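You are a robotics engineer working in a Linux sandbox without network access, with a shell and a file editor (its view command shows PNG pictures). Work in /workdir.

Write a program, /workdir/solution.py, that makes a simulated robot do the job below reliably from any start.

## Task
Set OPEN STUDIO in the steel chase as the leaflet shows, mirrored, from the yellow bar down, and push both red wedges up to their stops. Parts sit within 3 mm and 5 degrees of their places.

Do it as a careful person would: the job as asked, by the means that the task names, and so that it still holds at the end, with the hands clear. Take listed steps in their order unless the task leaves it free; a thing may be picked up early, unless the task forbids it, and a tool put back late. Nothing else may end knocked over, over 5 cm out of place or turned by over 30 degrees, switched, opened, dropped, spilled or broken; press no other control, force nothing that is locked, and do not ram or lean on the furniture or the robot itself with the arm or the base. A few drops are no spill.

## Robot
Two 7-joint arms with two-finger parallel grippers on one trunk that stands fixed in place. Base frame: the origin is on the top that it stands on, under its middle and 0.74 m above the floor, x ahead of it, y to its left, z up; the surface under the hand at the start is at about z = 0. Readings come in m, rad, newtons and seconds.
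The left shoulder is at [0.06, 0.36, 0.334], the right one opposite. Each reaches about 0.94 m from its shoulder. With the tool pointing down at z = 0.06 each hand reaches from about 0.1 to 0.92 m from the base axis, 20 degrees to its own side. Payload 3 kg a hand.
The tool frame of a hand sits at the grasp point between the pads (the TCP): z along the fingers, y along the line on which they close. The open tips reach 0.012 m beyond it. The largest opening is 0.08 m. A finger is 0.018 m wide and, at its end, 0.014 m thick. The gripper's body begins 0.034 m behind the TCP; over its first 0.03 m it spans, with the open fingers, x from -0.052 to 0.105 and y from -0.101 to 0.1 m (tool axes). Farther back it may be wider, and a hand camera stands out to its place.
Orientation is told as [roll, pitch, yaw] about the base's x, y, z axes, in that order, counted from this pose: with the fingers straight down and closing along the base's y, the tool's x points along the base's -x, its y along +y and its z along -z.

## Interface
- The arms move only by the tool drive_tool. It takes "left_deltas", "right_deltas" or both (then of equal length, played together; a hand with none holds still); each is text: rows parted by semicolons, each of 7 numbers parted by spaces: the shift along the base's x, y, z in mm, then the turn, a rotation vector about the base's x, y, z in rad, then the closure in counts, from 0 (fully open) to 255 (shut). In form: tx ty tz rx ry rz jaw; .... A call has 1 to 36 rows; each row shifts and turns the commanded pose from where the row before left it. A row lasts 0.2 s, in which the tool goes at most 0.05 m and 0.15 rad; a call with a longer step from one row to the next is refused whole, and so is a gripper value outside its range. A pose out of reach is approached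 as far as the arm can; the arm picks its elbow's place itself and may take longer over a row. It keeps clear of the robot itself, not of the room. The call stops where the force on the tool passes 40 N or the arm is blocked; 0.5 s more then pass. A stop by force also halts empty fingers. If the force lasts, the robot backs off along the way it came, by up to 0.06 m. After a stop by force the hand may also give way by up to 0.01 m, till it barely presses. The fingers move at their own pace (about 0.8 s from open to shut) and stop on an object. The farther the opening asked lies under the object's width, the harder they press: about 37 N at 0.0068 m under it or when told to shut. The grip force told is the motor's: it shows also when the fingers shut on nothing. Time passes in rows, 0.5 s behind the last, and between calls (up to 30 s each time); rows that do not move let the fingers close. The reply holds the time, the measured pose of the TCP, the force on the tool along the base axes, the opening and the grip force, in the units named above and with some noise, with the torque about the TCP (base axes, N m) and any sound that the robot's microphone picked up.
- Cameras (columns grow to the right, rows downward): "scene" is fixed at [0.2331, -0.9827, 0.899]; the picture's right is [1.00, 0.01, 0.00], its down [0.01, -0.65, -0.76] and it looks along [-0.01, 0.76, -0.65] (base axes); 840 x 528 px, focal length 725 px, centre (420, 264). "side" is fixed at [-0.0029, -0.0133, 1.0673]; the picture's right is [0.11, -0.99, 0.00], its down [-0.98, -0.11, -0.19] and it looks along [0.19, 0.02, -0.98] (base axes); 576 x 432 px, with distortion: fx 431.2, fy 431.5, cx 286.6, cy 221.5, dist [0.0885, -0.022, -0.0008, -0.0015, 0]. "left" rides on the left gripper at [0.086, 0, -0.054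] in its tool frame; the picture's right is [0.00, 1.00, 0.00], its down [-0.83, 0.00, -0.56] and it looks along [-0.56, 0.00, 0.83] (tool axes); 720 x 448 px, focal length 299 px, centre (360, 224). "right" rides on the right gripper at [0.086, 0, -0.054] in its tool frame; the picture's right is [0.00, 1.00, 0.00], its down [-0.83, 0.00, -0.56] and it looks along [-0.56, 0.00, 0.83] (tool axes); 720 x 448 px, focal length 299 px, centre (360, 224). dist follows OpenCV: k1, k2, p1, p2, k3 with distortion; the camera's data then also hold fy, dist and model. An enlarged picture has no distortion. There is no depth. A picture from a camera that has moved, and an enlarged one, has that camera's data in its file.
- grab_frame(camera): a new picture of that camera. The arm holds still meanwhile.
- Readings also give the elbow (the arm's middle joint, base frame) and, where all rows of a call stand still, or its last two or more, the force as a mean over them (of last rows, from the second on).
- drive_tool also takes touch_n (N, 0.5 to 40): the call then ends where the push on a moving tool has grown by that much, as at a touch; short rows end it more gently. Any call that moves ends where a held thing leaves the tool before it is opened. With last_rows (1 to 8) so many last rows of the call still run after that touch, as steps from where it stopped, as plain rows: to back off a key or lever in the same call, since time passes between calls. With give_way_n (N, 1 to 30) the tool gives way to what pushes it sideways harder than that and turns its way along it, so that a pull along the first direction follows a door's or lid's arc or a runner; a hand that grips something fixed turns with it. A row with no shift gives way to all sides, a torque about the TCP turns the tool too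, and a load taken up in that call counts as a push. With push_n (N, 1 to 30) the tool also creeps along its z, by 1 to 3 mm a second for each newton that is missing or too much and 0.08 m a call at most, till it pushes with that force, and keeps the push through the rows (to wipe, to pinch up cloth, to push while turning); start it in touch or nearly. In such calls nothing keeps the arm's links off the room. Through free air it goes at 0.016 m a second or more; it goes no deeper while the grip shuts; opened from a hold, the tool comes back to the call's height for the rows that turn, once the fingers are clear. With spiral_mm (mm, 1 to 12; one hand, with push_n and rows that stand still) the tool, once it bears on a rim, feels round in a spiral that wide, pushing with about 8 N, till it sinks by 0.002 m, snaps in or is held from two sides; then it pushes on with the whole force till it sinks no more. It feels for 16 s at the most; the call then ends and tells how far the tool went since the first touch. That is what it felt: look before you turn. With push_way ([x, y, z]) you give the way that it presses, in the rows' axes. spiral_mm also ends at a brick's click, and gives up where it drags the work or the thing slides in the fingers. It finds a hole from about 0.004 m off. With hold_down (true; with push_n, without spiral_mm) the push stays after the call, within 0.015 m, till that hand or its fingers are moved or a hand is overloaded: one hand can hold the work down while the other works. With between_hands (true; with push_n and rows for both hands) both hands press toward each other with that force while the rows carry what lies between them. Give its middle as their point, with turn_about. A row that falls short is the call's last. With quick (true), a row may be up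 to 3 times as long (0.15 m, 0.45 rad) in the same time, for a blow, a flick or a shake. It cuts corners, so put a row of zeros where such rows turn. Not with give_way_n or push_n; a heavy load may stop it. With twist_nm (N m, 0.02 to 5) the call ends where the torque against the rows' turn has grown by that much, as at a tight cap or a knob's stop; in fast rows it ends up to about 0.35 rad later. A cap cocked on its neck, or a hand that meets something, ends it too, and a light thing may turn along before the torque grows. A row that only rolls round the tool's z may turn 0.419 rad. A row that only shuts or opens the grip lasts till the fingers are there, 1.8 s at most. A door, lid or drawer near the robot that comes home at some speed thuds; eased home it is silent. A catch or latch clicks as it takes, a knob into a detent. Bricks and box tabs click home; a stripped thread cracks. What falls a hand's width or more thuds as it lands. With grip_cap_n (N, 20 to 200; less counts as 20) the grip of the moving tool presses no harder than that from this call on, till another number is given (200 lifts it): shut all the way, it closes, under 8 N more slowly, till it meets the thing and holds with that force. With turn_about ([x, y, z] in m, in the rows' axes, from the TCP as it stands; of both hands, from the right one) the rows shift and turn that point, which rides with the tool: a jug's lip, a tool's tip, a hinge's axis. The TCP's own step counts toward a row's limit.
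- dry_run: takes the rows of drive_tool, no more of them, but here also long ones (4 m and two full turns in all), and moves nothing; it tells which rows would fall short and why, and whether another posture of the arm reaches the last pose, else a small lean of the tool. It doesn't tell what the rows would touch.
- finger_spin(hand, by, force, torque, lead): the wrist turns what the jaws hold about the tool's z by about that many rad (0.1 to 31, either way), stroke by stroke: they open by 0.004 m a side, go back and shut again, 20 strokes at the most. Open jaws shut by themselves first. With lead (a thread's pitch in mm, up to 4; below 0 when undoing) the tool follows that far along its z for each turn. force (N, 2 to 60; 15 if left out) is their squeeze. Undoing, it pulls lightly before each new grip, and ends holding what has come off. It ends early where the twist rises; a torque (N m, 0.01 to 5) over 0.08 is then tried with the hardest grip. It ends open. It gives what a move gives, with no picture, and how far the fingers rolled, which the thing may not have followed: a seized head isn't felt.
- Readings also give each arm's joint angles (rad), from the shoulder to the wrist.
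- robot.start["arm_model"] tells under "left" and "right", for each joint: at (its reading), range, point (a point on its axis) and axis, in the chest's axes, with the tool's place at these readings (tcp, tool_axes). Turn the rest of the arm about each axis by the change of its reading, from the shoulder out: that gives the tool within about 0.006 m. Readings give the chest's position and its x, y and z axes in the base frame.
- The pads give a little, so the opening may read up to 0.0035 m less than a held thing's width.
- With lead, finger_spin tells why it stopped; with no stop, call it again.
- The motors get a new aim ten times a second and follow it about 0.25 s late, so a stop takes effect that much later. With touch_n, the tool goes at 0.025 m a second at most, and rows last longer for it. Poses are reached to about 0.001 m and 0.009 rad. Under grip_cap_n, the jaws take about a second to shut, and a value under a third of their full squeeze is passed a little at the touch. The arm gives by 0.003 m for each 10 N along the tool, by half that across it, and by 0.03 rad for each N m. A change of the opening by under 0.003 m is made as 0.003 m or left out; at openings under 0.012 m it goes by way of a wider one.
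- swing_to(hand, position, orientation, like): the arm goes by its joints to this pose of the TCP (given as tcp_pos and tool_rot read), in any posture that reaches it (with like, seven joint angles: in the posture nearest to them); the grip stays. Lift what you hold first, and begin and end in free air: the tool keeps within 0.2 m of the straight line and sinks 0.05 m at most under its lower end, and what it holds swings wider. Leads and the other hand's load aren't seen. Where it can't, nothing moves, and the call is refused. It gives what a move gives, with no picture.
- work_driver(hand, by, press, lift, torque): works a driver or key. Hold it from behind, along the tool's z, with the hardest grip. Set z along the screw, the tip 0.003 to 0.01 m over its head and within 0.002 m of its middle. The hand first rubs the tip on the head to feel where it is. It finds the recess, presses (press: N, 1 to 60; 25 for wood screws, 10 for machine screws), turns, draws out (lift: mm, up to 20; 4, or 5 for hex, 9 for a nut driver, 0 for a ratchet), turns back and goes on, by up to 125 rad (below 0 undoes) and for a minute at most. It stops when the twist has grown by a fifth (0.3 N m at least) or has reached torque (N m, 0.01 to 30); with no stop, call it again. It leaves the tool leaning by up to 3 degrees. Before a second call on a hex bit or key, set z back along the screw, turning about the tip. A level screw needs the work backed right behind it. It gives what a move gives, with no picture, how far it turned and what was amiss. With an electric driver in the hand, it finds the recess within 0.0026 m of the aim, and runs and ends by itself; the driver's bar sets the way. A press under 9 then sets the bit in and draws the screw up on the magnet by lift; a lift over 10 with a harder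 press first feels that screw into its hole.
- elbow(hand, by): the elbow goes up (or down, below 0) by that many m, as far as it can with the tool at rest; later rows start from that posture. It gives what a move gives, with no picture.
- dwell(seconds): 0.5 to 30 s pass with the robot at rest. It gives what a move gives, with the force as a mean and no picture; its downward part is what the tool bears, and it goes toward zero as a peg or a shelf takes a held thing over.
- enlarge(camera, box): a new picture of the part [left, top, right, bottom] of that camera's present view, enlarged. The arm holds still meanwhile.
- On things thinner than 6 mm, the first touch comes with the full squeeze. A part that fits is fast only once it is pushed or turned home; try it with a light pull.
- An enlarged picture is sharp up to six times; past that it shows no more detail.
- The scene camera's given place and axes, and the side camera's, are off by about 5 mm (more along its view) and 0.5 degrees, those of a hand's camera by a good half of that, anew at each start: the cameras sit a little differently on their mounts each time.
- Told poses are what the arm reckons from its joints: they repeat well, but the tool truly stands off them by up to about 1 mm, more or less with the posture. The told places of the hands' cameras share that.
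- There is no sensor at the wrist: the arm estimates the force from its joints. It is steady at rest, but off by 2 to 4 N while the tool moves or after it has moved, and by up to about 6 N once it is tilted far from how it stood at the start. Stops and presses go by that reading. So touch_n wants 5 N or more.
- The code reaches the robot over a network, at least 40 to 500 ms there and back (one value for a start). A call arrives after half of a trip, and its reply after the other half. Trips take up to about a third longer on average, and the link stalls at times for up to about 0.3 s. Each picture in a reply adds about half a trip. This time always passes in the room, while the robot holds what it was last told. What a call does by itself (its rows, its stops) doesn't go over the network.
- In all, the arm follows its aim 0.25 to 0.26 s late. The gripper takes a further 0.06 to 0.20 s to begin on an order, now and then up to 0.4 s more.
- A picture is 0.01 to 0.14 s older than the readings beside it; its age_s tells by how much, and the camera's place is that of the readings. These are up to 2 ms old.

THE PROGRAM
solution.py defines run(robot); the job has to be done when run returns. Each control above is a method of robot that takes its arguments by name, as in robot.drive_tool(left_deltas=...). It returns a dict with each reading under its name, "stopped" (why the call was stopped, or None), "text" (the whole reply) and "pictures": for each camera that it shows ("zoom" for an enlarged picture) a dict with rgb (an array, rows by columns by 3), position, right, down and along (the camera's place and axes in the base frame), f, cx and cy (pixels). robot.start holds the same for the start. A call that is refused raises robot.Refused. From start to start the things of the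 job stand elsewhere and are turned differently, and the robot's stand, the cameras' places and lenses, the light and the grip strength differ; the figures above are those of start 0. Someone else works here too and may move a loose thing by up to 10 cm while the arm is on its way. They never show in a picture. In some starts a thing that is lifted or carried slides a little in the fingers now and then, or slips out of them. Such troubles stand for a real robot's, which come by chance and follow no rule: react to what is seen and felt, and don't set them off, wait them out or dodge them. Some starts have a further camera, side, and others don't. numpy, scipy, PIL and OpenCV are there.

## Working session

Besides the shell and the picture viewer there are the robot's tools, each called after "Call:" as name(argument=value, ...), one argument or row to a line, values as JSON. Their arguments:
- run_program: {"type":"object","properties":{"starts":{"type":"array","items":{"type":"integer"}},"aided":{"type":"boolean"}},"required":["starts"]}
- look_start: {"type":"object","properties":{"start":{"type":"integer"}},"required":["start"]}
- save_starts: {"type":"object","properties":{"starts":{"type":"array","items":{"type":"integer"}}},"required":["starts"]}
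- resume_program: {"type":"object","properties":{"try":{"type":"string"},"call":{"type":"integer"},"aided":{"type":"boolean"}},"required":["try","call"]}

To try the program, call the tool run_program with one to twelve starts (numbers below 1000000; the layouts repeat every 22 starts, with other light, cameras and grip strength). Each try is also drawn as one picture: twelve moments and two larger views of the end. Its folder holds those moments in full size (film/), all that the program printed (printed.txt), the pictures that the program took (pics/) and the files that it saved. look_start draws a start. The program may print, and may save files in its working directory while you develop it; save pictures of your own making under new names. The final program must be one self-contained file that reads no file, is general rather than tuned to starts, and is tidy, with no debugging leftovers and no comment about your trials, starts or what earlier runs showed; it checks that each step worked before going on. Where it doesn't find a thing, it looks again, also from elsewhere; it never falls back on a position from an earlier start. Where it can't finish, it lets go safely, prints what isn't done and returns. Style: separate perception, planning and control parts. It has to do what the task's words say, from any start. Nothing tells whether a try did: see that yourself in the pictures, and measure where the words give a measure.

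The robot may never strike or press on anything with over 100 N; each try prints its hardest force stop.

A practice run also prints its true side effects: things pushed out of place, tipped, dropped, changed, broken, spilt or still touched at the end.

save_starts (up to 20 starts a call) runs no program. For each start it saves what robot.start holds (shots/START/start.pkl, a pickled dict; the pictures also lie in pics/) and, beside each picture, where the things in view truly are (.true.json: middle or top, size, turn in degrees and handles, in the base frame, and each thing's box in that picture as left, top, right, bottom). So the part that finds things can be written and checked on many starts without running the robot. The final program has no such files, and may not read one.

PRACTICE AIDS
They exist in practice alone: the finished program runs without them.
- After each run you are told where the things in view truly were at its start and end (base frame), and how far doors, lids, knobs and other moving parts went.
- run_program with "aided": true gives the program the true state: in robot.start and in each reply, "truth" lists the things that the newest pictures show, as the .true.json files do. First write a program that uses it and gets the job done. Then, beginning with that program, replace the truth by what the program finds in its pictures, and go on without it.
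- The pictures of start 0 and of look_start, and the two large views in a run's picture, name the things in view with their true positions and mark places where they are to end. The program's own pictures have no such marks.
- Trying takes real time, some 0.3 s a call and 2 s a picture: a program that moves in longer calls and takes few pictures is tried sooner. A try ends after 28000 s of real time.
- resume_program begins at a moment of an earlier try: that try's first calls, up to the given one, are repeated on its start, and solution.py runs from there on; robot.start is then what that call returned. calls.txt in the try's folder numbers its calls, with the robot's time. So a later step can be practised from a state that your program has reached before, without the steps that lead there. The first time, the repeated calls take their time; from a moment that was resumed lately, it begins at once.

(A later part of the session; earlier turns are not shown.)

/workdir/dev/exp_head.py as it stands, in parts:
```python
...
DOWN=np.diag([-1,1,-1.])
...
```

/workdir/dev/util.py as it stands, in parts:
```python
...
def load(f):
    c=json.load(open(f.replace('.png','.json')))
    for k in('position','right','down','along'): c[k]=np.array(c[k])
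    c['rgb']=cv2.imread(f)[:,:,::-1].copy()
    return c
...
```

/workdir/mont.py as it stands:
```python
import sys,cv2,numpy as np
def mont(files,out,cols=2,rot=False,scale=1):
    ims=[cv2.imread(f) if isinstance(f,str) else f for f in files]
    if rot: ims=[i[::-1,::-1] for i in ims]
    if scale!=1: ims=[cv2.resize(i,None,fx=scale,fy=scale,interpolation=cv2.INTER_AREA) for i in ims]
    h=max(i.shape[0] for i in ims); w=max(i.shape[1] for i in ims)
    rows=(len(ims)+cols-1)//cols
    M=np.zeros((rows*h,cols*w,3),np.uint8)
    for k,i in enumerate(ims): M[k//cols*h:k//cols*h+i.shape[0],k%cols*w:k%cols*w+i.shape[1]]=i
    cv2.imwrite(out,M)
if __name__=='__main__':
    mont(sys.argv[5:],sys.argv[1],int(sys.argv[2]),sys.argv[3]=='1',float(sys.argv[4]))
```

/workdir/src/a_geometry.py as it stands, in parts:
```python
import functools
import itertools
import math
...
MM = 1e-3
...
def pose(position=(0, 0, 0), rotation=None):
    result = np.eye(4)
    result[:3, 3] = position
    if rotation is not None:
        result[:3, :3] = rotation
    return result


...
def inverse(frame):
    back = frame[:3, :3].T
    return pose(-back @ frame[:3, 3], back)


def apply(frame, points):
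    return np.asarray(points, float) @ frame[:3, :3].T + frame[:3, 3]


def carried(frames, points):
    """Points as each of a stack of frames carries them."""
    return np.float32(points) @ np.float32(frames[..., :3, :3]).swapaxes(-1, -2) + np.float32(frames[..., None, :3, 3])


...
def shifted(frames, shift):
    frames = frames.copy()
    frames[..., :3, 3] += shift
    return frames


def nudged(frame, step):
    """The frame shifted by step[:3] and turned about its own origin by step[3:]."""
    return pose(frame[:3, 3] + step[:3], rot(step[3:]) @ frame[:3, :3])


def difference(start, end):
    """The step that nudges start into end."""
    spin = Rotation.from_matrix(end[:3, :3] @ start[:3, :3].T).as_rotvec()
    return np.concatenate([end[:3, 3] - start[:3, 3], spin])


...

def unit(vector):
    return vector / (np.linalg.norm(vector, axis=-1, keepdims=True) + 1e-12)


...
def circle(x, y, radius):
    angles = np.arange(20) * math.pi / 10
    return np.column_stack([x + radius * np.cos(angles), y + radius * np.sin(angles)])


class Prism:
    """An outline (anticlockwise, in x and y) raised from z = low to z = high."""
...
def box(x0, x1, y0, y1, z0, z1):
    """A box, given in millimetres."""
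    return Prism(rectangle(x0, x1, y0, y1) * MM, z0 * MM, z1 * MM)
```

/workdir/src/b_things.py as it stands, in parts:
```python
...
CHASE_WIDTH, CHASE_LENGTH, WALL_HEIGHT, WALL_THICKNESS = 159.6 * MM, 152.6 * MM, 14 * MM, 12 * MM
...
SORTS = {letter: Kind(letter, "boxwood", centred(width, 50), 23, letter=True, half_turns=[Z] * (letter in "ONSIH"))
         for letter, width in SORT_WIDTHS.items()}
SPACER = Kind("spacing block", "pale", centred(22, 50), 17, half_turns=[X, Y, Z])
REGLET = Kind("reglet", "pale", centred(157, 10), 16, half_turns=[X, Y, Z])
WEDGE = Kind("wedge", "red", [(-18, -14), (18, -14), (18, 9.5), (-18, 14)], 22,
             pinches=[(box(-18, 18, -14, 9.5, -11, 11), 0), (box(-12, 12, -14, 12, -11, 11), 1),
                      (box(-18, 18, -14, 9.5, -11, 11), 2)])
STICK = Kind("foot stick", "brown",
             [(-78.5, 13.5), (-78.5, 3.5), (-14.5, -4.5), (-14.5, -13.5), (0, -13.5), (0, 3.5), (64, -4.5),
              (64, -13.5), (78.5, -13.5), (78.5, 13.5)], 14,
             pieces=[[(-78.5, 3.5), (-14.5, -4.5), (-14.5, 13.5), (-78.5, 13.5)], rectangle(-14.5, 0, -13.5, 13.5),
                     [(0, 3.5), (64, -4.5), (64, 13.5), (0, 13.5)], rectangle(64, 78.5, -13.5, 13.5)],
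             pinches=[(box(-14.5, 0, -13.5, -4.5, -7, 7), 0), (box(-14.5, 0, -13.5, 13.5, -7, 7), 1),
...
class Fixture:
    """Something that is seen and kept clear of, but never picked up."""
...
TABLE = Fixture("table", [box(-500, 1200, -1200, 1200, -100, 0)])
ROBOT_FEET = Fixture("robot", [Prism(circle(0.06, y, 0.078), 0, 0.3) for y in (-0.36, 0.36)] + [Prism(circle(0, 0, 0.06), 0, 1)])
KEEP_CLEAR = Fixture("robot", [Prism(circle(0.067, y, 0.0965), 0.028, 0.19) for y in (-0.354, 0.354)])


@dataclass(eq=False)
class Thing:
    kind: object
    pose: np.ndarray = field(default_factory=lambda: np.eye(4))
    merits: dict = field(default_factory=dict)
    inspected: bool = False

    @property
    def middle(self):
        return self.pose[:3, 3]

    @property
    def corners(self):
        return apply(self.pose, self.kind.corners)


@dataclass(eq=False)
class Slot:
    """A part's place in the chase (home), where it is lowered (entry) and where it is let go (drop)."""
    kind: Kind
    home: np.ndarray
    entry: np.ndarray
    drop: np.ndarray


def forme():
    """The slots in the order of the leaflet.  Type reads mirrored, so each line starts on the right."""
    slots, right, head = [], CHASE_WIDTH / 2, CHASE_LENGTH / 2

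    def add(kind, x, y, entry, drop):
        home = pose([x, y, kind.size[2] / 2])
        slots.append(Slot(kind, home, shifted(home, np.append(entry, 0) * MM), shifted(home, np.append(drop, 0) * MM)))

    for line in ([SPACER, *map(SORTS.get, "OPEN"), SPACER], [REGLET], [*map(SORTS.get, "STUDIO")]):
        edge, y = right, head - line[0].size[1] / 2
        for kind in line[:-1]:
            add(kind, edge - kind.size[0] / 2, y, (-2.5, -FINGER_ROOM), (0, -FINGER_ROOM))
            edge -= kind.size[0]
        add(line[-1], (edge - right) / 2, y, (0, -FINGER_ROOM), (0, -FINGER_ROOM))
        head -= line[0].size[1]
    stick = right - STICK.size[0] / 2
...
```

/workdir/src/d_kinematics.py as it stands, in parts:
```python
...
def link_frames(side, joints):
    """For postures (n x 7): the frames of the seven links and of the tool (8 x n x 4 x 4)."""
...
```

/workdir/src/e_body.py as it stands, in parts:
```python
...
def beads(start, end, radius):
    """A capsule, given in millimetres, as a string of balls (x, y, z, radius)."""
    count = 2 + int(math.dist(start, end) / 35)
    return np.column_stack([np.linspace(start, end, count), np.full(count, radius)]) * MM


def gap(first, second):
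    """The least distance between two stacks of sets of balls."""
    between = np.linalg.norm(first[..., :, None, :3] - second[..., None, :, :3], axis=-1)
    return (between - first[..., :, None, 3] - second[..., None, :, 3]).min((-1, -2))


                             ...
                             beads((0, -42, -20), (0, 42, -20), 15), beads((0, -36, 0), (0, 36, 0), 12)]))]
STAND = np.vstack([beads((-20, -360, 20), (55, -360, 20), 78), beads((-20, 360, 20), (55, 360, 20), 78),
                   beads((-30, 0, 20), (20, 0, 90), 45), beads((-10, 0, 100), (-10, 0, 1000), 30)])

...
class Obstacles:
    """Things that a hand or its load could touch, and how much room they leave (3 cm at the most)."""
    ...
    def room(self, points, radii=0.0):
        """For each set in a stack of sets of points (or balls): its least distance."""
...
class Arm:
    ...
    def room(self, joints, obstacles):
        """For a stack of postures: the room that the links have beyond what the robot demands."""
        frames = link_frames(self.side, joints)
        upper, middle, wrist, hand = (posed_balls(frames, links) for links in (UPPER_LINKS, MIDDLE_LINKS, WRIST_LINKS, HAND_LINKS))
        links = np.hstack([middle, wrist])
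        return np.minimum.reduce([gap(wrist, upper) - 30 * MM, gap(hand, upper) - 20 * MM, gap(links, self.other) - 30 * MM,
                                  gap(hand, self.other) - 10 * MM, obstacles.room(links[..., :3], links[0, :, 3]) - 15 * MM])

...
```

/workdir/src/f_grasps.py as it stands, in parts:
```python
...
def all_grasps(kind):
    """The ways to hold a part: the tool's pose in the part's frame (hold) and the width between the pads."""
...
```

```bash
cd /workdir; for f in dev/mod.py dev/data.py dev/t_detect.py dev/t_show.py dev/t_plan0.py dev/t_plan1.py dev/exp_head.py dev/exp_mast.py dev/collect_survey.py; do echo "#### $f"; cat $f; done
```

```text
#### dev/mod.py
import glob,os,sys,types
ROOT='/workdir'
def source(upto='z'):
    return '\n'.join(open(f).read() for f in sorted(glob.glob(ROOT+'/src/*.py')) if os.path.basename(f)[0]<=upto)
for f in sorted(glob.glob(ROOT+'/src/*.py')):
    exec(compile(open(f).read(),f,'exec'),globals())
#### dev/data.py
import sys,pickle,glob,json,time; sys.path.insert(0,'/workdir/dev'); sys.path.insert(0,'/workdir')
from mod import *
from mont import mont
np.set_printoptions(precision=2,suppress=True,linewidth=200)
def truth(s):
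    th={}
    for f in glob.glob(f'/workdir/shots/{s}/pics/*.true.json'):
        for t in json.load(open(f))['things']: th[(t['name'],tuple(t['centre']))]=t
    return list(th.values())
def kind_of(name):
    return SORTS[name[7].upper()] if name.startswith('letter') else {'spa':SPACER,'reg':REGLET,'quo':WEDGE,'ste':STICK}[name[:3]]
def load_survey(n):
    L=pickle.load(open(f'/workdir/runs/0{"09" if n<11 else "10"}_start{n}/log.pkl','rb'))
    cams={'left':Camera(),'right':Camera()}; out={'survey':[],'chase':[]}
    for l in L:
        if l['tag'] in out:
            v=View(l['pic'],cams[l['hand']]); v.rgb=l['pic']['rgb']; v.hand=l['hand']; out[l['tag']].append(v)
    return cams,out['survey'],out['chase']
def rgb_of(v): return np.clip(np.exp(v.shades)-12,0,255).astype(np.uint8)
def draw(v,things,k=2,screens=(),crop=None,size=None):
    im=cv2.resize(getattr(v,'rgb',rgb_of(v))[...,::-1],None,fx=k,fy=k,interpolation=cv2.INTER_CUBIC)
    for t in things:
        ch=visible_edges(v,t,[o for o in screens if o is not t])
        for p,l in zip(v.project(apply(t.pose,t.kind.edges.points[ch])),t.kind.edges.looks[ch]):
            cv2.circle(im,tuple(int(round((q+.5)*k-.5)) for q in p),1,(255,255,0) if l else (0,255,0),-1)
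    if crop is not None:
        c=(v.project(crop)+.5)*k; r=size*v.focal/np.linalg.norm(crop-v.eye)*k
        M=np.array([[130/r,0,130-c[0]*130/r],[0,130/r,130-c[1]*130/r]]); im=cv2.warpAffine(im,M,(260,260),flags=cv2.INTER_AREA)
    return im
def calibrated(n):
    cams,S,C=load_survey(n); R=pickle.load(open('/workdir/dev/cal.pkl','rb'))[n]
    for k in cams: cams[k].error=R['err'][k]
    return cams,S,C,Thing(CHASE,R['chase']),Thing(SLAB,R['slab'])
#### dev/t_detect.py
import sys; sys.path.insert(0,'/workdir/dev')
from data import *
import types
cv2.setNumThreads(1)
def same(a,b): return a.kind is b.kind and min(apart(a.pose@s,b.pose)[1] for s in a.kind.symmetries)<0.4
def R(f): return next(r for r in f.readings if r.thing is f)
def q(f): r=R(f); return f"s{r.edges:.2f} f{r.fill:.2f} l{r.legibility:.2f}"
def compare(n,found):
    msgs=[]; left=list(found)
    for t in truth(n):
        k=kind_of(t['name']); f=min(left,key=lambda f:math.dist(f.middle,t['centre']),default=None)
        if f is None or math.dist(f.middle,t['centre'])>0.015: msgs.append(f"MISS {k.name} {t['centre']} t{t['tilt']}"); continue
        left.remove(f); tilt=np.arccos(np.clip(f.pose[2,2],-1,1))/DEG
        if len(k.symmetries)==4: tilt=min(tilt,180-tilt)
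        m=180 if len(k.symmetries)>1 else 360; dy=(heading(f.pose[:,0])/DEG-t['yaw']+m/2)%m-m/2
        e=math.dist(f.middle,t['centre'])*1000
        r=getattr(f,'readings',None); mar=R(f).merit-max((x.merit for x in r if not same(x.thing,f)),default=0)
        if f.kind is not k or e>3.5 or abs(tilt-t['tilt'])>5 or (t['tilt']<60 and abs(dy)>5): msgs.append(f"BAD {k.name}->{f.kind.name} e{e:.1f} t{t['tilt']}/{tilt:.0f} dy{dy:.0f} m{mar:.2f} {q(f)}")
    if sorted(f.kind.name for f in left)!=['H','L']: msgs+=[f"+{f.kind.name}"+('' if f.kind.name in 'HL' else f" {f.middle*1000} {q(f)}") for f in left]
    return msgs
def bench_of(n):
    cams,S,C,ch,slab=calibrated(n); lf=pickle.load(open('/workdir/dev/cal.pkl','rb'))[n]['leaflet']
    return S,types.SimpleNamespace(slab=slab,chase=ch,leaflets=[Thing(LEAFLET,lf)])
def one(n):
    S,bench=bench_of(n); t0=time.time()
    found=Search(S,bench,[]).discover()
    pickle.dump([(f.kind.name,f.pose) for f in found],open(f'/workdir/dev/found{n}.pkl','wb'))
    if len(sys.argv)==2: mont([draw(v,found,2) for v in (S[2],S[3])],'/workdir/pics/a.png',1)
    return f"{n} {time.time()-t0:.0f}s min s{min(R(f).edges for f in found):.2f} f{min(R(f).fill for f in found):.2f} "+'; '.join(compare(n,found))
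if __name__=='__main__':
    import multiprocessing as mp
    with mp.Pool(2) as p:
        for r in p.imap(one,[int(a) for a in sys.argv[1:]] or range(22)): print(r,flush=True)
#### dev/t_show.py
import sys; sys.path.insert(0,'/workdir/dev')
from t_detect import *
KINDS={k.name:k for k in [*SORTS.values(),SPACER,REGLET,WEDGE,STICK]}
def found(n): return [Thing(KINDS[a],b) for a,b in pickle.load(open(f'/workdir/dev/found{n}.pkl','rb'))]
if __name__=='__main__':
    ims=[]
    for a in sys.argv[1:]:
        n,name=a.split(':'); n=int(n); S,b=bench_of(n)
        for t in found(n):
            if t.kind.name.startswith(name):
                vs=sorted([v for v in S if v.shows(t.middle,15)],key=lambda v:math.dist(v.eye,t.middle))[:3]
                row=[draw(v,[t],4,crop=t.middle,size=max(0.035,t.kind.size.max()*0.6)) for v in vs]
                ims+=row+[row[0]*0]*(3-len(row))
    mont(ims,'/workdir/pics/a.png',6)
#### dev/t_plan0.py
import sys; sys.path.insert(0,'/workdir/dev')
from t_show import *
def world(n):
    S,b=bench_of(n); F=found(n)
    for t in F: face_up(t)
    return b,F
if __name__=='__main__':
  for n in map(int,sys.argv[1:]):
    b,F=world(n); fixed=[Thing(TABLE),Thing(ROBOT_FEET),b.slab,b.chase,*b.leaflets]
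    out=[]
    for t in F:
        t0=time.time(); G=all_grasps(t.kind); t1=time.time()
        P=pickable(G,t,Obstacles(fixed+[o for o in F if o is not t]))
        out.append(f'{t.kind.name[:3]} {len(G)}/{len(P)}/{len(best_of_each_turn(P))} {t1-t0:.1f}+{time.time()-t1:.1f}s')
    print(n,'; '.join(out))
#### dev/t_plan1.py
import sys; sys.path.insert(0,'/workdir/dev')
from t_plan0 import *
PARKQ=np.array([-0.5,0,0,2.3,0,0.85,-0.6])
def one(n):
    b,F=world(n); fixed=[Thing(TABLE),Thing(ROBOT_FEET),b.slab,b.chase,*b.leaflets]; out=[]
    for t in F:
        ob=Obstacles(fixed+[o for o in F if o is not t])
        P=best_of_each_turn(pickable(all_grasps(t.kind),t,ob))
        if len(P)>14: continue
        if len(P)<3: P=np.concatenate([P]+[best_of_each_turn(pickable(skewed(all_grasps(t.kind),t,a*DEG),t,ob)) for a in(-24,-12,12,24)])
        ok=[]
        for g in P:
            for s in('left','right'):
                c,q=Arm(s,HOME_POSTURE,PARKQ).reach(t.pose@g['aim'],HOME_POSTURE,ob)
                if c<9: ok.append((round(c+g['cost'],1),s[0],round(tilt(t.pose@g['aim'])/DEG),round(g['room']*1000,1),round(g['slack']*1000)))
        if len(ok)<6 or P['slack'].max()>0.007:
            d=t.middle[:2]-(0.067,0.354*np.sign(t.middle[1])); la=t.pose[:3,np.argmax(t.kind.size)]
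            out.append(f"{n} {t.kind.name[:3]} {t.middle*1000} r{np.hypot(*d)*1000:.0f} az{heading(d)/DEG:.0f} rel{((heading(la)-heading(d))/DEG+90)%180-90:.0f} up{t.pose[2,2]:.2f} turns {len(P)} {[tuple(map(str,o)) for o in sorted(ok)[:2]]}")
    return out
if __name__=='__main__':
    import multiprocessing as mp
    with mp.Pool(2) as p:
        for r in p.imap(one,range(22)):
            for l in r: print(l)
#### dev/exp_head.py
import time,pickle
LOG=[]
DOWN=np.diag([-1,1,-1.])
def tool(st,s): return pose(st[s+'_tcp_pos'],Rotation.from_euler('xyz',st[s+'_tool_rot']).as_matrix()@DOWN)
def rows(a,b,jaw=0,step=0.048):
    d=difference(a,b); n=int(max(1,np.ceil(np.linalg.norm(d[:3])/step),np.ceil(np.linalg.norm(d[3:])/0.145)))
    return ';'.join([' '.join(f'{v:.4f}' for v in list(d[:3]*1000/n)+list(d[3:]/n))+f' {jaw}']*n)
def go(robot,st,s,T,jaw=0,step=0.048): return robot.drive_tool(**{s+'_deltas':rows(tool(st,s),T,jaw,step)})
def swing(robot,s,T,q):
    return robot.swing_to(hand=s,position=[float(v) for v in T[:3,3]],orientation=[float(v) for v in Rotation.from_matrix(T[:3,:3]@DOWN).as_euler('xyz')],like=[float(v) for v in q])
def cam(p,yaw,pitch):
    R=rot(Z,yaw)@rot(Y,pitch)@DOWN
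    return pose(np.array(p)-R@[0.086,0,-0.054],R)
def near(s,T,q):
    Q=postures(s,T,200); return Q[np.abs(Q-q).sum(1).argmin()] if len(Q) else q
#### dev/exp_mast.py
import re
def leg(a,b,jaw): d=difference(a,b); return ' '.join(f'{v:.4f}' for v in list(d[:3]*1000)+list(d[3:]))+f' {jaw}'
def run(robot):
    st=robot.start; out=[]
    st=go(robot,st,'left',pose([0.4,0.56,0.3],DOWN)); st=go(robot,st,'right',pose([0.33,-0.02,0.15],DOWN))
    T0=tool(st,'right')
    for y in (-0.08,-0.03,0.02,0.07):
        for yaw in (-135,-90,-45,0,45):
            for z,tl in((0.018,0),(0.018,25),(0.08,0)):
                R=rot(Y,tl*DEG)@rot(Z,yaw*DEG)@DOWN
                A=pose([0.27,y,z],R); B=pose([0.0,y,z],R)
                try: r=robot.dry_run(right_deltas=leg(T0,A,0)+';'+leg(A,B,0))['text']
                except Exception as e: r=str(e)
                out.append((y,yaw,z,tl,R,r))
    for jaw in (0,200):
        R=rot(Z,-48*DEG)@rot(Y,40*DEG)@DOWN
        A=pose([0.25,0.15,0.03],R); B=pose([0.067,0.354,0.03],R)
        print(jaw,robot.dry_run(right_deltas=leg(T0,A,jaw)+';'+leg(A,B,jaw))['text'][:300])
    pickle.dump(out,open('log.pkl','wb'))
    print(out[0][-1]); print(out[20][-1])
#### dev/collect_survey.py
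import time,pickle
LOG=[]
DOWN=np.diag([-1,1,-1.])
def tool(st,s): return pose(st[s+'_tcp_pos'],Rotation.from_euler('xyz',st[s+'_tool_rot']).as_matrix()@DOWN)
def go(robot,st,targets):
    steps={s:difference(tool(st,s),T) for s,T in targets.items()}
    n=int(max(max(1,np.ceil(np.linalg.norm(d[:3])/0.048),np.ceil(np.linalg.norm(d[3:])/0.145)) for d in steps.values()))
    t=time.time()
    r=robot.drive_tool(**{s+'_deltas':';'.join([' '.join(f'{v:.4f}' for v in list(d[:3]*1000/n)+list(d[3:]/n))+' 0']*n) for s,d in steps.items()})
    bad=[(s,np.round(apart(tool(r,s),T),3)) for s,T in targets.items() if apart(tool(r,s),T)[0]>0.004]
    LOG.append(dict(tag='t',n=n,sim=r['time'],real=time.time()-t,bad=bad,stop=r['stopped']))
    return r
def cam(p,yaw,pitch):
    R=rot(Z,yaw)@rot(Y,pitch)@DOWN
    return pose(np.array(p)-R@[0.086,0,-0.054],R)
def snap(robot,st,s,tag):
    t=time.time()
    r=robot.enlarge(camera=s,box=[111,0,609,310])
    p=r['pictures']['zoom']
    LOG.append(dict(tag=tag,hand=s,pic=p,tool=tool(st,s),real=time.time()-t,q=st[s+'_joint angles']))
    return p
def run(robot):
    st=robot.start
    best=(0,None)
    for k in range(4):
        x,p=((0.42,0.64),(0.29,0.40))[k%2]
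        x2,p2=((0.44,0.73),(0.29,0.42))[(k+1)%2]
        st=go(robot,st,{'left':cam([x,0.50-0.13*k,0.46],0,p),'right':cam([x,-0.02-0.13*k,0.46],0,p)})
        for s in('left','right'):
            c=snap(robot,st,s,'survey')
            im=cv2.GaussianBlur(c['rgb'].astype(np.float32),(0,0),1)+1
            m=(im[...,2]<0.27*im[...,0])&(im[...,1]>0.7*im[...,0])&(im[...,0]>90)
            n,lab,stat,cen=cv2.connectedComponentsWithStats(m.astype(np.uint8))
            for i in range(1,n):
                d=c['along']+c['right']*(cen[i,0]-c['cx'])/c['f']+c['down']*(cen[i,1]-c['cy'])/c['f']
                P=c['position']+d*(0.03-c['position'][2])/d[2]
                if stat[i,4]>best[0] and P[0]<0.48 and stat[i,2]>2.5*stat[i,3]: best=(stat[i,4],P)
    C=best[1]-[0.08,0,0]
    st=go(robot,st,{'left':cam([C[0],C[1]+0.1,0.26],-1.5,0.1),'right':cam([0.33,-0.42,0.36],0,0.2)}); snap(robot,st,'left','chase')
    st=go(robot,st,{'left':cam([C[0],C[1]-0.03,0.26],1.3,0.3)}); snap(robot,st,'left','chase')
    st=go(robot,st,{'left':cam([0.33,0.55,0.36],0,0.2),'right':cam([C[0],C[1]-0.1,0.26],1.5,0.1)}); snap(robot,st,'right','chase')
    st=go(robot,st,{'right':cam([C[0],C[1]+0.03,0.26],-1.3,0.3)}); snap(robot,st,'right','chase')
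    pickle.dump(LOG,open('log.pkl','wb'))
    if 0: print([ (l['bad'],l['stop']) for l in LOG if l['tag']=='t' and (l['bad'] or l['stop'])])
```

View /workdir/start0/pics/000_scene.png

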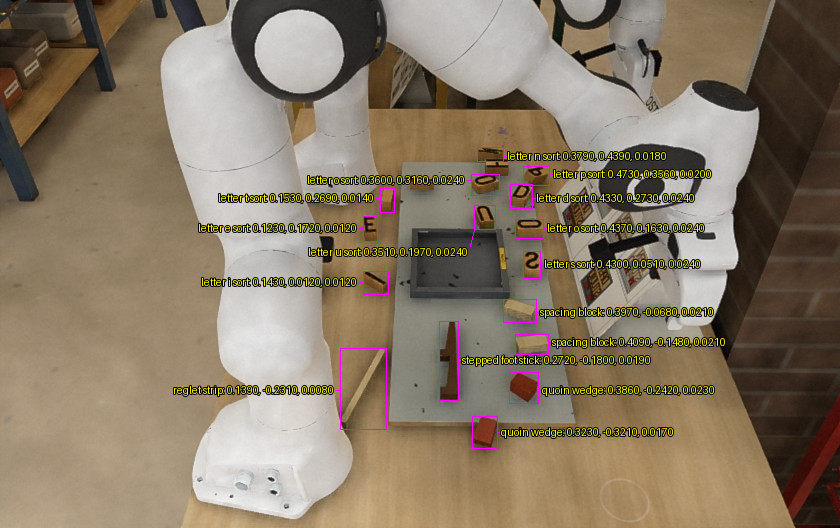

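```bash
cd /workdir; cat > dev/t_mast2.py <<'EOF'
import sys,re; sys.path.insert(0,'/workdir/dev')
from data import *
L=pickle.load(open('runs/013_start1/log.pkl','rb'))
mast=Obstacles([Thing(Fixture('m',[Prism(circle(0,0,0.047),0,0.08),box(-120,70,-26,26,85,115),Prism(circle(0,0,0.018),0,1)]))]); mast.HORIZON=0.2
for y,yaw,z,tl,R,r in L:
    m=re.findall(r'row (\d+): ([^;]*);[^;]*?short by ([\d.]+) m and ([\d.]+)',r)
    if len(m)==1 and m[0][0]=='2':
        x=float(m[0][2]); T=pose([x,y,z],R)
        pts=np.vstack([carried(T,FINGERS+FINGER_SIDES*0.04),carried(T,PALM)])
        rr=np.hypot(pts[:,0],pts[:,1]); i=rr.argmin()
        print(y,yaw,z,tl,m[0][1][:32],x,'room %.0f'%(mast.room(pts[None])[0]*1000),'rmin %.0f at z %.0f'%(rr[i]*1000,pts[i,2]*1000))
    else: print(y,yaw,z,tl,[(a,b[:30],c) for a,b,c,d in m] or r[:40])
EOF
python3 dev/t_mast2.py
```

```text
-0.08 -135 0.018 0 [('1', "the arm would meet the robot's", '0.014')]
-0.08 -135 0.018 25 [('1', "the arm would meet the robot's", '0.012')]
-0.08 -135 0.08 0 [('1', 'joint 7 at its end (1 is at th', '0.014')]
-0.08 -90 0.018 0 the arm would meet the robot's b 0.135 room 22 rmin 69 at z 108
-0.08 -90 0.018 25 the arm would meet the robot's b 0.044 room -10 rmin 44 at z 69
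-0.08 -90 0.08 0 joint 1, 7 at its end (1 is at t 0.185 room 34 rmin 103 at z 170
-0.08 -45 0.018 0 the arm would meet the robot's b 0.117 room -13 rmin 34 at z 102
-0.08 -45 0.018 25 the arm would meet the robot's b 0.072 room -15 rmin 26 at z 112
-0.08 -45 0.08 0 the arm would meet the robot's b 0.09 room -3 rmin 15 at z 164
-0.08 0 0.018 0 the arm would meet the robot's b 0.062 room -9 rmin 40 at z 118
-0.08 0 0.018 25 the arm would meet the robot's b 0.053 room -3 rmin 47 at z 11
-0.08 0 0.08 0 the arm would meet the robot's b 0.035 room -13 rmin 16 at z 170
-0.08 45 0.018 0 the arm would meet the robot's b 0.108 room -14 rmin 32 at z 108
-0.08 45 0.018 25 the arm would meet the robot's b 0.082 room -13 rmin 30 at z 85
-0.08 45 0.08 0 the arm would meet the robot's b 0.084 room -2 rmin 15 at z 170
-0.03 -135 0.018 0 [('1', 'joint 7 at its end (1 is at th', '0.021')]
-0.03 -135 0.018 25 [('1', "the arm would meet the robot's", '0.019')]
-0.03 -135 0.08 0 [('1', "the arm would meet the robot's", '0.016')]
-0.03 -90 0.018 0 the arm would meet the robot's b 0.163 room -8 rmin 63 at z 108
-0.03 -90 0.018 25 the arm would meet the robot's b 0.104 room -13 rmin 29 at z 91
-0.03 -90 0.08 0 joint 1, 7 at its end (1 is at t 0.157 room -1 rmin 57 at z 170
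-0.03 -45 0.018 0 the arm would meet the robot's b 0.094 room -16 rmin 23 at z 102
-0.03 -45 0.018 25 the arm would meet the robot's b 0.06 room -13 rmin 18 at z 91
-0.03 -45 0.08 0 the arm would meet the robot's b 0.065 room -12 rmin 6 at z 154
-0.03 0 0.018 0 the arm would meet the robot's b 0.138 room -13 rmin 33 at z 102
-0.03 0 0.018 25 the arm would meet the robot's b 0.089 room -15 rmin 21 at z 119
-0.03 0 0.08 0 the arm would meet the robot's b 0.107 room -10 rmin 8 at z 164
-0.03 45 0.018 0 the arm would meet the robot's b 0.107 room -12 rmin 35 at z 108
-0.03 45 0.018 25 the arm would meet the robot's b 0.098 room -8 rmin 44 at z 85
-0.03 45 0.08 0 the arm would meet the robot's b 0.082 room -13 rmin 18 at z 170
0.02 -135 0.018 0 [('1', "the arm would meet the robot's", '0.028')]
0.02 -135 0.018 25 [('1', "the arm would meet the robot's", '0.025')]
0.02 -135 0.08 0 [('1', "the arm would meet the robot's", '0.021')]
0.02 -90 0.018 0 the arm would meet the robot's b 0.146 room -9 rmin 45 at z 108
0.02 -90 0.018 25 the arm would meet the robot's b 0.108 room -13 rmin 31 at z 91
0.02 -90 0.08 0 the arm would meet the robot's b 0.174 room 3 rmin 73 at z 170
0.02 -45 0.018 0 the arm would meet the robot's b 0.135 room -2 rmin 62 at z 108
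0.02 -45 0.018 25 the arm would meet the robot's b 0.097 room -7 rmin 50 at z 85
0.02 -45 0.08 0 the arm would meet the robot's b 0.117 room -6 rmin 49 at z 170
0.02 0 0.018 0 the arm would meet the robot's b 0.142 room -13 rmin 36 at z 102
0.02 0 0.018 25 the arm would meet the robot's b 0.089 room -15 rmin 19 at z 119
0.02 0 0.08 0 the arm would meet the robot's b 0.115 room -9 rmin 9 at z 164
0.02 45 0.018 0 the arm would meet the robot's b 0.086 room -16 rmin 25 at z 92
0.02 45 0.018 25 the arm would meet the robot's b 0.068 room -11 rmin 31 at z 91
0.02 45 0.08 0 the arm would meet the robot's b 0.041 room -14 rmin 3 at z 180
0.07 -135 0.018 0 [('1', "the arm would meet the robot's", '0.039')]
0.07 -135 0.018 25 [('1', "the arm would meet the robot's", '0.036')]
0.07 -135 0.08 0 [('1', "the arm would meet the robot's", '0.031')]
0.07 -90 0.018 0 the arm would meet the robot's b 0.177 room 24 rmin 91 at z 108
0.07 -90 0.018 25 the arm would meet the robot's b 0.024 room -12 rmin 34 at z 66
0.07 -90 0.08 0 the arm would meet the robot's b 0.197 room 26 rmin 108 at z 170
0.07 -45 0.018 0 the arm would meet the robot's b 0.145 room -9 rmin 61 at z 108
0.07 -45 0.018 25 the arm would meet the robot's b 0.087 room -13 rmin 27 at z 85
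0.07 -45 0.08 0 the arm would meet the robot's b 0.131 room -1 rmin 47 at z 170
0.07 0 0.018 0 the arm would meet the robot's b 0.066 room -11 rmin 38 at z 118
0.07 0 0.018 25 the arm would meet the robot's b 0.058 room -9 rmin 47 at z 11
0.07 0 0.08 0 the arm would meet the robot's b 0.055 room -13 rmin 28 at z 180
0.07 45 0.018 0 the arm would meet the robot's b 0.12 room -13 rmin 31 at z 102
0.07 45 0.018 25 the arm would meet the robot's b 0.076 room -15 rmin 23 at z 112
0.07 45 0.08 0 the arm would meet the robot's b 0.096 room -6 rmin 12 at z 164
```

```bash
cd /workdir; df -h . | tail -1; du -sh runs; ls runs/009_start0 runs/009_start0/pics | head -40; cat dev/t_leaf.py; grep -n "find_slab\|find_chase" dev/*.py | head; python3 - <<'EOF'
import pickle,sys
sys.path.insert(0,'dev')
from mod import *
np.set_printoptions(precision=4,suppress=True,linewidth=200)
for n in range(22):
    s=pickle.load(open(f'shots/{n}/start.pkl','rb'))
    o=[]
    for side in('left','right'):
        p=s['pictures'][side]; T=pose(s[side+'_tcp_pos'],Rotation.from_euler('xyz',s[side+'_tool_rot']).as_matrix()@DOWN)
        C=inverse(T)@pose(p['position'],np.column_stack([p['right'],p['down'],p['along']]))
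        o.append((p['rgb'].shape[:2],round(p['f']),'dist' in p,(difference(CAMERA_MOUNT,C)*[1000,1000,1000,57,57,57]).round(1)))
    if n%3==0: print(n,*o,list(s['pictures']), np.round(s['chest position'],3))
EOF
```

```text
/dev/vda        252G  2.3G   79G   3% /
745M	runs
runs/009_start0:
calls.txt
film
film.png
log.pkl
pics
printed.txt
solution.py

runs/009_start0/pics:
000_left.json
000_left.png
000_right.json
000_right.png
000_scene.json
000_scene.png
000_side.json
000_side.png
002_zoom.json
002_zoom.png
003_zoom.json
003_zoom.png
006_zoom.json
006_zoom.png
007_zoom.json
007_zoom.png
009_zoom.json
009_zoom.png
010_zoom.json
010_zoom.png
013_zoom.json
013_zoom.png
014_zoom.json
014_zoom.png
017_zoom.json
017_zoom.png
020_zoom.json
020_zoom.png
022_zoom.json
022_zoom.png
import sys; sys.path.insert(0,'/workdir/dev')
from data import *
ims=[];R=pickle.load(open('/workdir/dev/cal.pkl','rb'))
for n in range(22):
    cams,S,C,ch,slab=calibrated(n); t=time.time()
    lf=find_leaflet(S,slab); R[n]['leaflet']=lf and lf.pose
    plan=Plan((0.46,-0.5),(0.58,0.6),1.5*MM)
    im=np.dstack([plan.mean(S,[v.rgb[...,c].astype(np.float32) for v in S],0.0) for c in (2,1,0)])
    im=np.ascontiguousarray(im.transpose(1,0,2)).astype(np.uint8)
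    if lf:
        P=apply(lf.pose,[(0,0,-.212),(0,0,.212)]); P=np.int32(np.round((P[:,:2]-(0.46,-0.5))/0.0015))[:,::-1]
        cv2.line(im,tuple(P[0]),tuple(P[1]),(0,255,0),1)
    cv2.putText(im,f'{n} {time.time()-t:.1f}s',(3,14),0,0.5,(0,0,255),1)
    ims.append(im[:60])
pickle.dump(R,open('/workdir/dev/cal.pkl','wb'))
mont(ims,'/workdir/pics/a.png',2)
0 ((448, 720), 299, False, array([-1.4,  0.1,  0.2,  0. ,  0. ,  0. ])) ((448, 720), 299, False, array([-0.3, -0.6, -0.1,  0. , -0. , -0. ])) ['scene', 'right', 'left', 'side'] [-0.     0.     0.334]
3 ((448, 720), 299, False, array([-1.4, -0.1,  0.1,  0.1, -0.1, -0. ])) ((448, 720), 299, False, array([ 0.2, -0.4, -0.5,  0. , -0.1, -0. ])) ['scene', 'right', 'left', 'side'] [ 0.    -0.     0.334]
6 ((448, 720), 299, False, array([ 0.5, -1.2, -0.1,  0.1, -0. , -0.1])) ((448, 720), 299, False, array([ 0.7, -0.3,  0. ,  0.1,  0. , -0.1])) ['scene', 'right', 'left', 'side'] [-0.     0.     0.334]
9 ((448, 720), 299, False, array([ 1.4, -0.7,  0. , -0. ,  0. ,  0. ])) ((448, 720), 299, False, array([ 0.6,  0.3, -0.3,  0. ,  0. ,  0.1])) ['scene', 'right', 'left', 'side'] [-0.     0.     0.334]
12 ((448, 720), 299, False, array([-0.9,  0.8,  0.1,  0. ,  0. ,  0.1])) ((448, 720), 299, False, array([-0.1, -0.1, -0.5,  0. ,  0. ,  0. ])) ['scene', 'right', 'left', 'side'] [0.    0.    0.334]
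15 ((448, 720), 299, False, array([ 1.1, -1.5,  0.1,  0.1, -0. , -0. ])) ((448, 720), 299, False, array([ 0.7,  0.1, -0.2, -0. , -0. ,  0. ])) ['scene', 'right', 'left', 'side'] [0.    0.    0.334]
18 ((448, 720), 299, False, array([ 1.8,  0.2,  0.1, -0. ,  0.1,  0.1])) ((448, 720), 299, False, array([ 0.9,  0.1, -0.4, -0. ,  0.1,  0.1])) ['scene', 'right', 'left', 'side'] [0.    0.    0.334]
21 ((448, 720), 299, False, array([ 1. ,  1. ,  0. , -0. , -0.1,  0. ])) ((448, 720), 299, False, array([ 0.2,  0.8, -0.1, -0. , -0.1, -0.1])) ['scene', 'right', 'left', 'side'] [ 0.    -0.     0.334]
```

```bash
cd /workdir; cat mont.py | head -30; python3 - <<'EOF'
import cv2,sys
sys.path.insert(0,'.')
from mont import mont
ims=[cv2.resize(cv2.imread(f'shots/{n}/pics/000_scene.png'),None,fx=0.45,fy=0.45,interpolation=cv2.INTER_AREA) for n in range(1,22,2)]
mont(ims,'pics/a.png',4)
EOF
```

```text
import sys,cv2,numpy as np
def mont(files,out,cols=2,rot=False,scale=1):
    ims=[cv2.imread(f) if isinstance(f,str) else f for f in files]
    if rot: ims=[i[::-1,::-1] for i in ims]
    if scale!=1: ims=[cv2.resize(i,None,fx=scale,fy=scale,interpolation=cv2.INTER_AREA) for i in ims]
    h=max(i.shape[0] for i in ims); w=max(i.shape[1] for i in ims)
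    rows=(len(ims)+cols-1)//cols
    M=np.zeros((rows*h,cols*w,3),np.uint8)
    for k,i in enumerate(ims): M[k//cols*h:k//cols*h+i.shape[0],k%cols*w:k%cols*w+i.shape[1]]=i
    cv2.imwrite(out,M)
if __name__=='__main__':
    mont(sys.argv[5:],sys.argv[1],int(sys.argv[2]),sys.argv[3]=='1',float(sys.argv[4]))
```

View /workdir/pics/a.png

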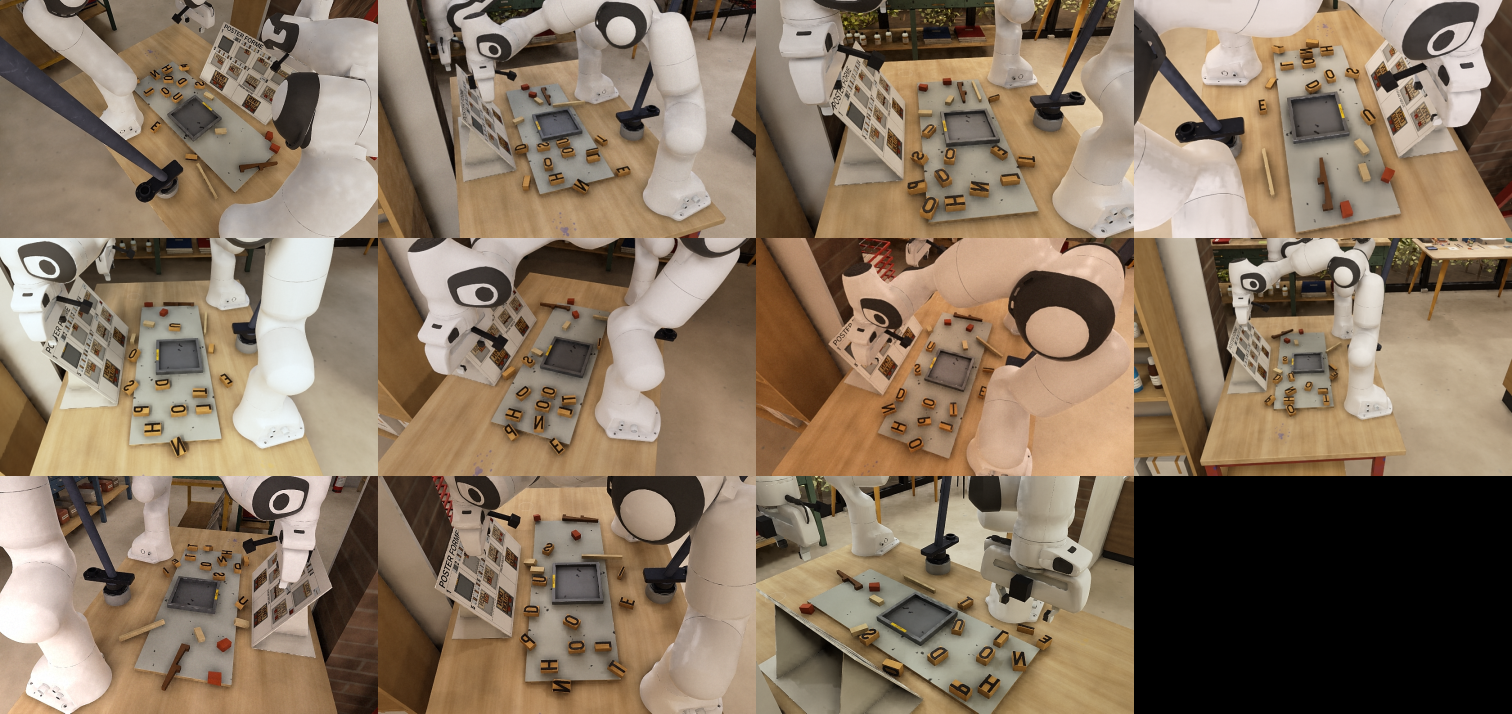

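```bash
cd /workdir
python3 - <<'EOF'
import re
def sub(f,a,b,n=1):
    s=open(f).read(); assert s.count(a)>=1,(f,a); open(f,'w').write(s.replace(a,b) if n==0 else s.replace(a,b,n))
sub('src/a_geometry.py','import functools\n','import copy\nimport functools\n')
sub('src/a_geometry.py','''def unit(vector):''','''def between(start, end, count):
    """Poses at equal steps on the straight way from start (left out) to end."""
    step = difference(start, end)
    return np.array([nudged(start, step * share) for share in np.arange(1, count + 1) / count])


def unit(vector):''')
sub('src/b_things.py','''ROBOT_FEET = Fixture("robot", [Prism(circle(0.06, y, 0.078), 0, 0.3) for y in (-0.36, 0.36)] + [Prism(circle(0, 0, 0.06), 0, 1)])
''','''ROBOT_FEET = Fixture("robot", [Prism(circle(0.06, y, 0.078), 0, 0.3) for y in (-0.36, 0.36)])
MAST = Fixture("mast", [Prism(circle(0, 0, 0.052), 0, 0.085), box(-125, 75, -31, 31, 80, 120), Prism(circle(0, 0, 0.025), 0, 1.1)])
''')
s=open('src/b_things.py').read()
s=s[:s.index('@dataclass(eq=False)\nclass Thing')]+'''@dataclass(eq=False)
class Thing:
    kind: object
    pose: np.ndarray = field(default_factory=lambda: np.eye(4))
    doubtful: bool = False

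    @property
    def middle(self):
        return self.pose[:3, 3]

    @property
    def corners(self):
        return apply(self.pose, self.kind.corners)


@dataclass(eq=False)
class Slot:
    """A part's place in the chase (home), where it is lowered (entry) and where it is slid to in the grip."""
    kind: Kind
    home: np.ndarray
    entry: np.ndarray
    slide: np.ndarray


FINGER_ROOM, WEDGE_RUN, STICK_STOPS = 21 * MM, 22 * MM, (64 * MM, -14.5 * MM)


def forme():
    """The slots in the order of the leaflet.  Type reads mirrored, so each line starts on the right."""
    slots, right, head = [], CHASE_WIDTH / 2, CHASE_LENGTH / 2

    def add(kind, x, y, entry, slide=None):
        home = pose([x, y, kind.size[2] / 2])
        slots.append(Slot(kind, home, shifted(home, entry), None if slide is None else shifted(home, slide)))

    for line in ([SPACER, *map(SORTS.get, "OPEN"), SPACER], [REGLET], [*map(SORTS.get, "STUDIO")]):
        edge, y = right, head - line[0].size[1] / 2
        for kind in line[:-1]:
            add(kind, edge - kind.size[0] / 2, y, -2.5 * MM * X - FINGER_ROOM * Y, -FINGER_ROOM * Y)
            edge -= kind.size[0]
        add(line[-1], (edge - right) / 2, y, -FINGER_ROOM * Y)
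        head -= line[0].size[1]
    stick = right - STICK.size[0] / 2
    add(STICK, stick, head - STICK.size[1] / 2, -stick * X - 2.5 * MM * Y, np.zeros(3))
    for stop in STICK_STOPS:
        add(WEDGE, stick + stop - WEDGE.size[0] / 2, (WEDGE.size[1] - CHASE_LENGTH + MM) / 2, -WEDGE_RUN * X)
    return slots
'''
open('src/b_things.py','w').write(s)
sub('src/e_body.py','''STAND = np.vstack([beads((-20, -360, 20), (55, -360, 20), 78), beads((-20, 360, 20), (55, 360, 20), 78),
                   beads((-30, 0, 20), (20, 0, 90), 45), beads((-10, 0, 100), (-10, 0, 1000), 30)])''','''STAND = np.vstack([beads((-20, y, 20), (55, y, 20), 78) for y in (-360, 360)])''')
sub('src/e_body.py','''    between = np.linalg.norm(first[..., :, None, :3] - second[..., None, :, :3], axis=-1)
    return (between - first''','''    distances = np.linalg.norm(first[..., :, None, :3] - second[..., None, :, :3], axis=-1)
    return (distances - first''')
EOF
python3 - <<'EOF'
import sys; sys.path.insert(0,'/workdir/dev')
from mod import *
np.set_printoptions(precision=3,suppress=True,linewidth=200)
for q in ([-0.55,0,0,2.3,0,0.84,-0.55],[-0.55,-0.1,0,2.3,0,0.94,-0.55],[-0.6,-0.2,0,2.35,0,0.99,-0.6]):
    print(link_frames('right',q)[-1,0])
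print(len(all_grasps(SORTS['O'])),len(all_grasps(STICK)),len(all_grasps(REGLET)),len(all_grasps(WEDGE)))
EOF
```

```text
[[-1.     0.     0.001  0.497]
 [-0.     1.    -0.001 -0.628]
 [-0.001 -0.001 -1.     0.249]
 [ 0.     0.     0.     1.   ]]
[[-1.     0.     0.001  0.484]
 [-0.     1.    -0.001 -0.62 ]
 [-0.001 -0.001 -1.     0.291]
 [ 0.     0.     0.     1.   ]]
[[-1.     0.     0.001  0.45 ]
 [-0.     1.    -0.001 -0.627]
 [-0.001 -0.001 -1.     0.312]
 [ 0.     0.     0.     1.   ]]
15736 28672 10048 15144
```

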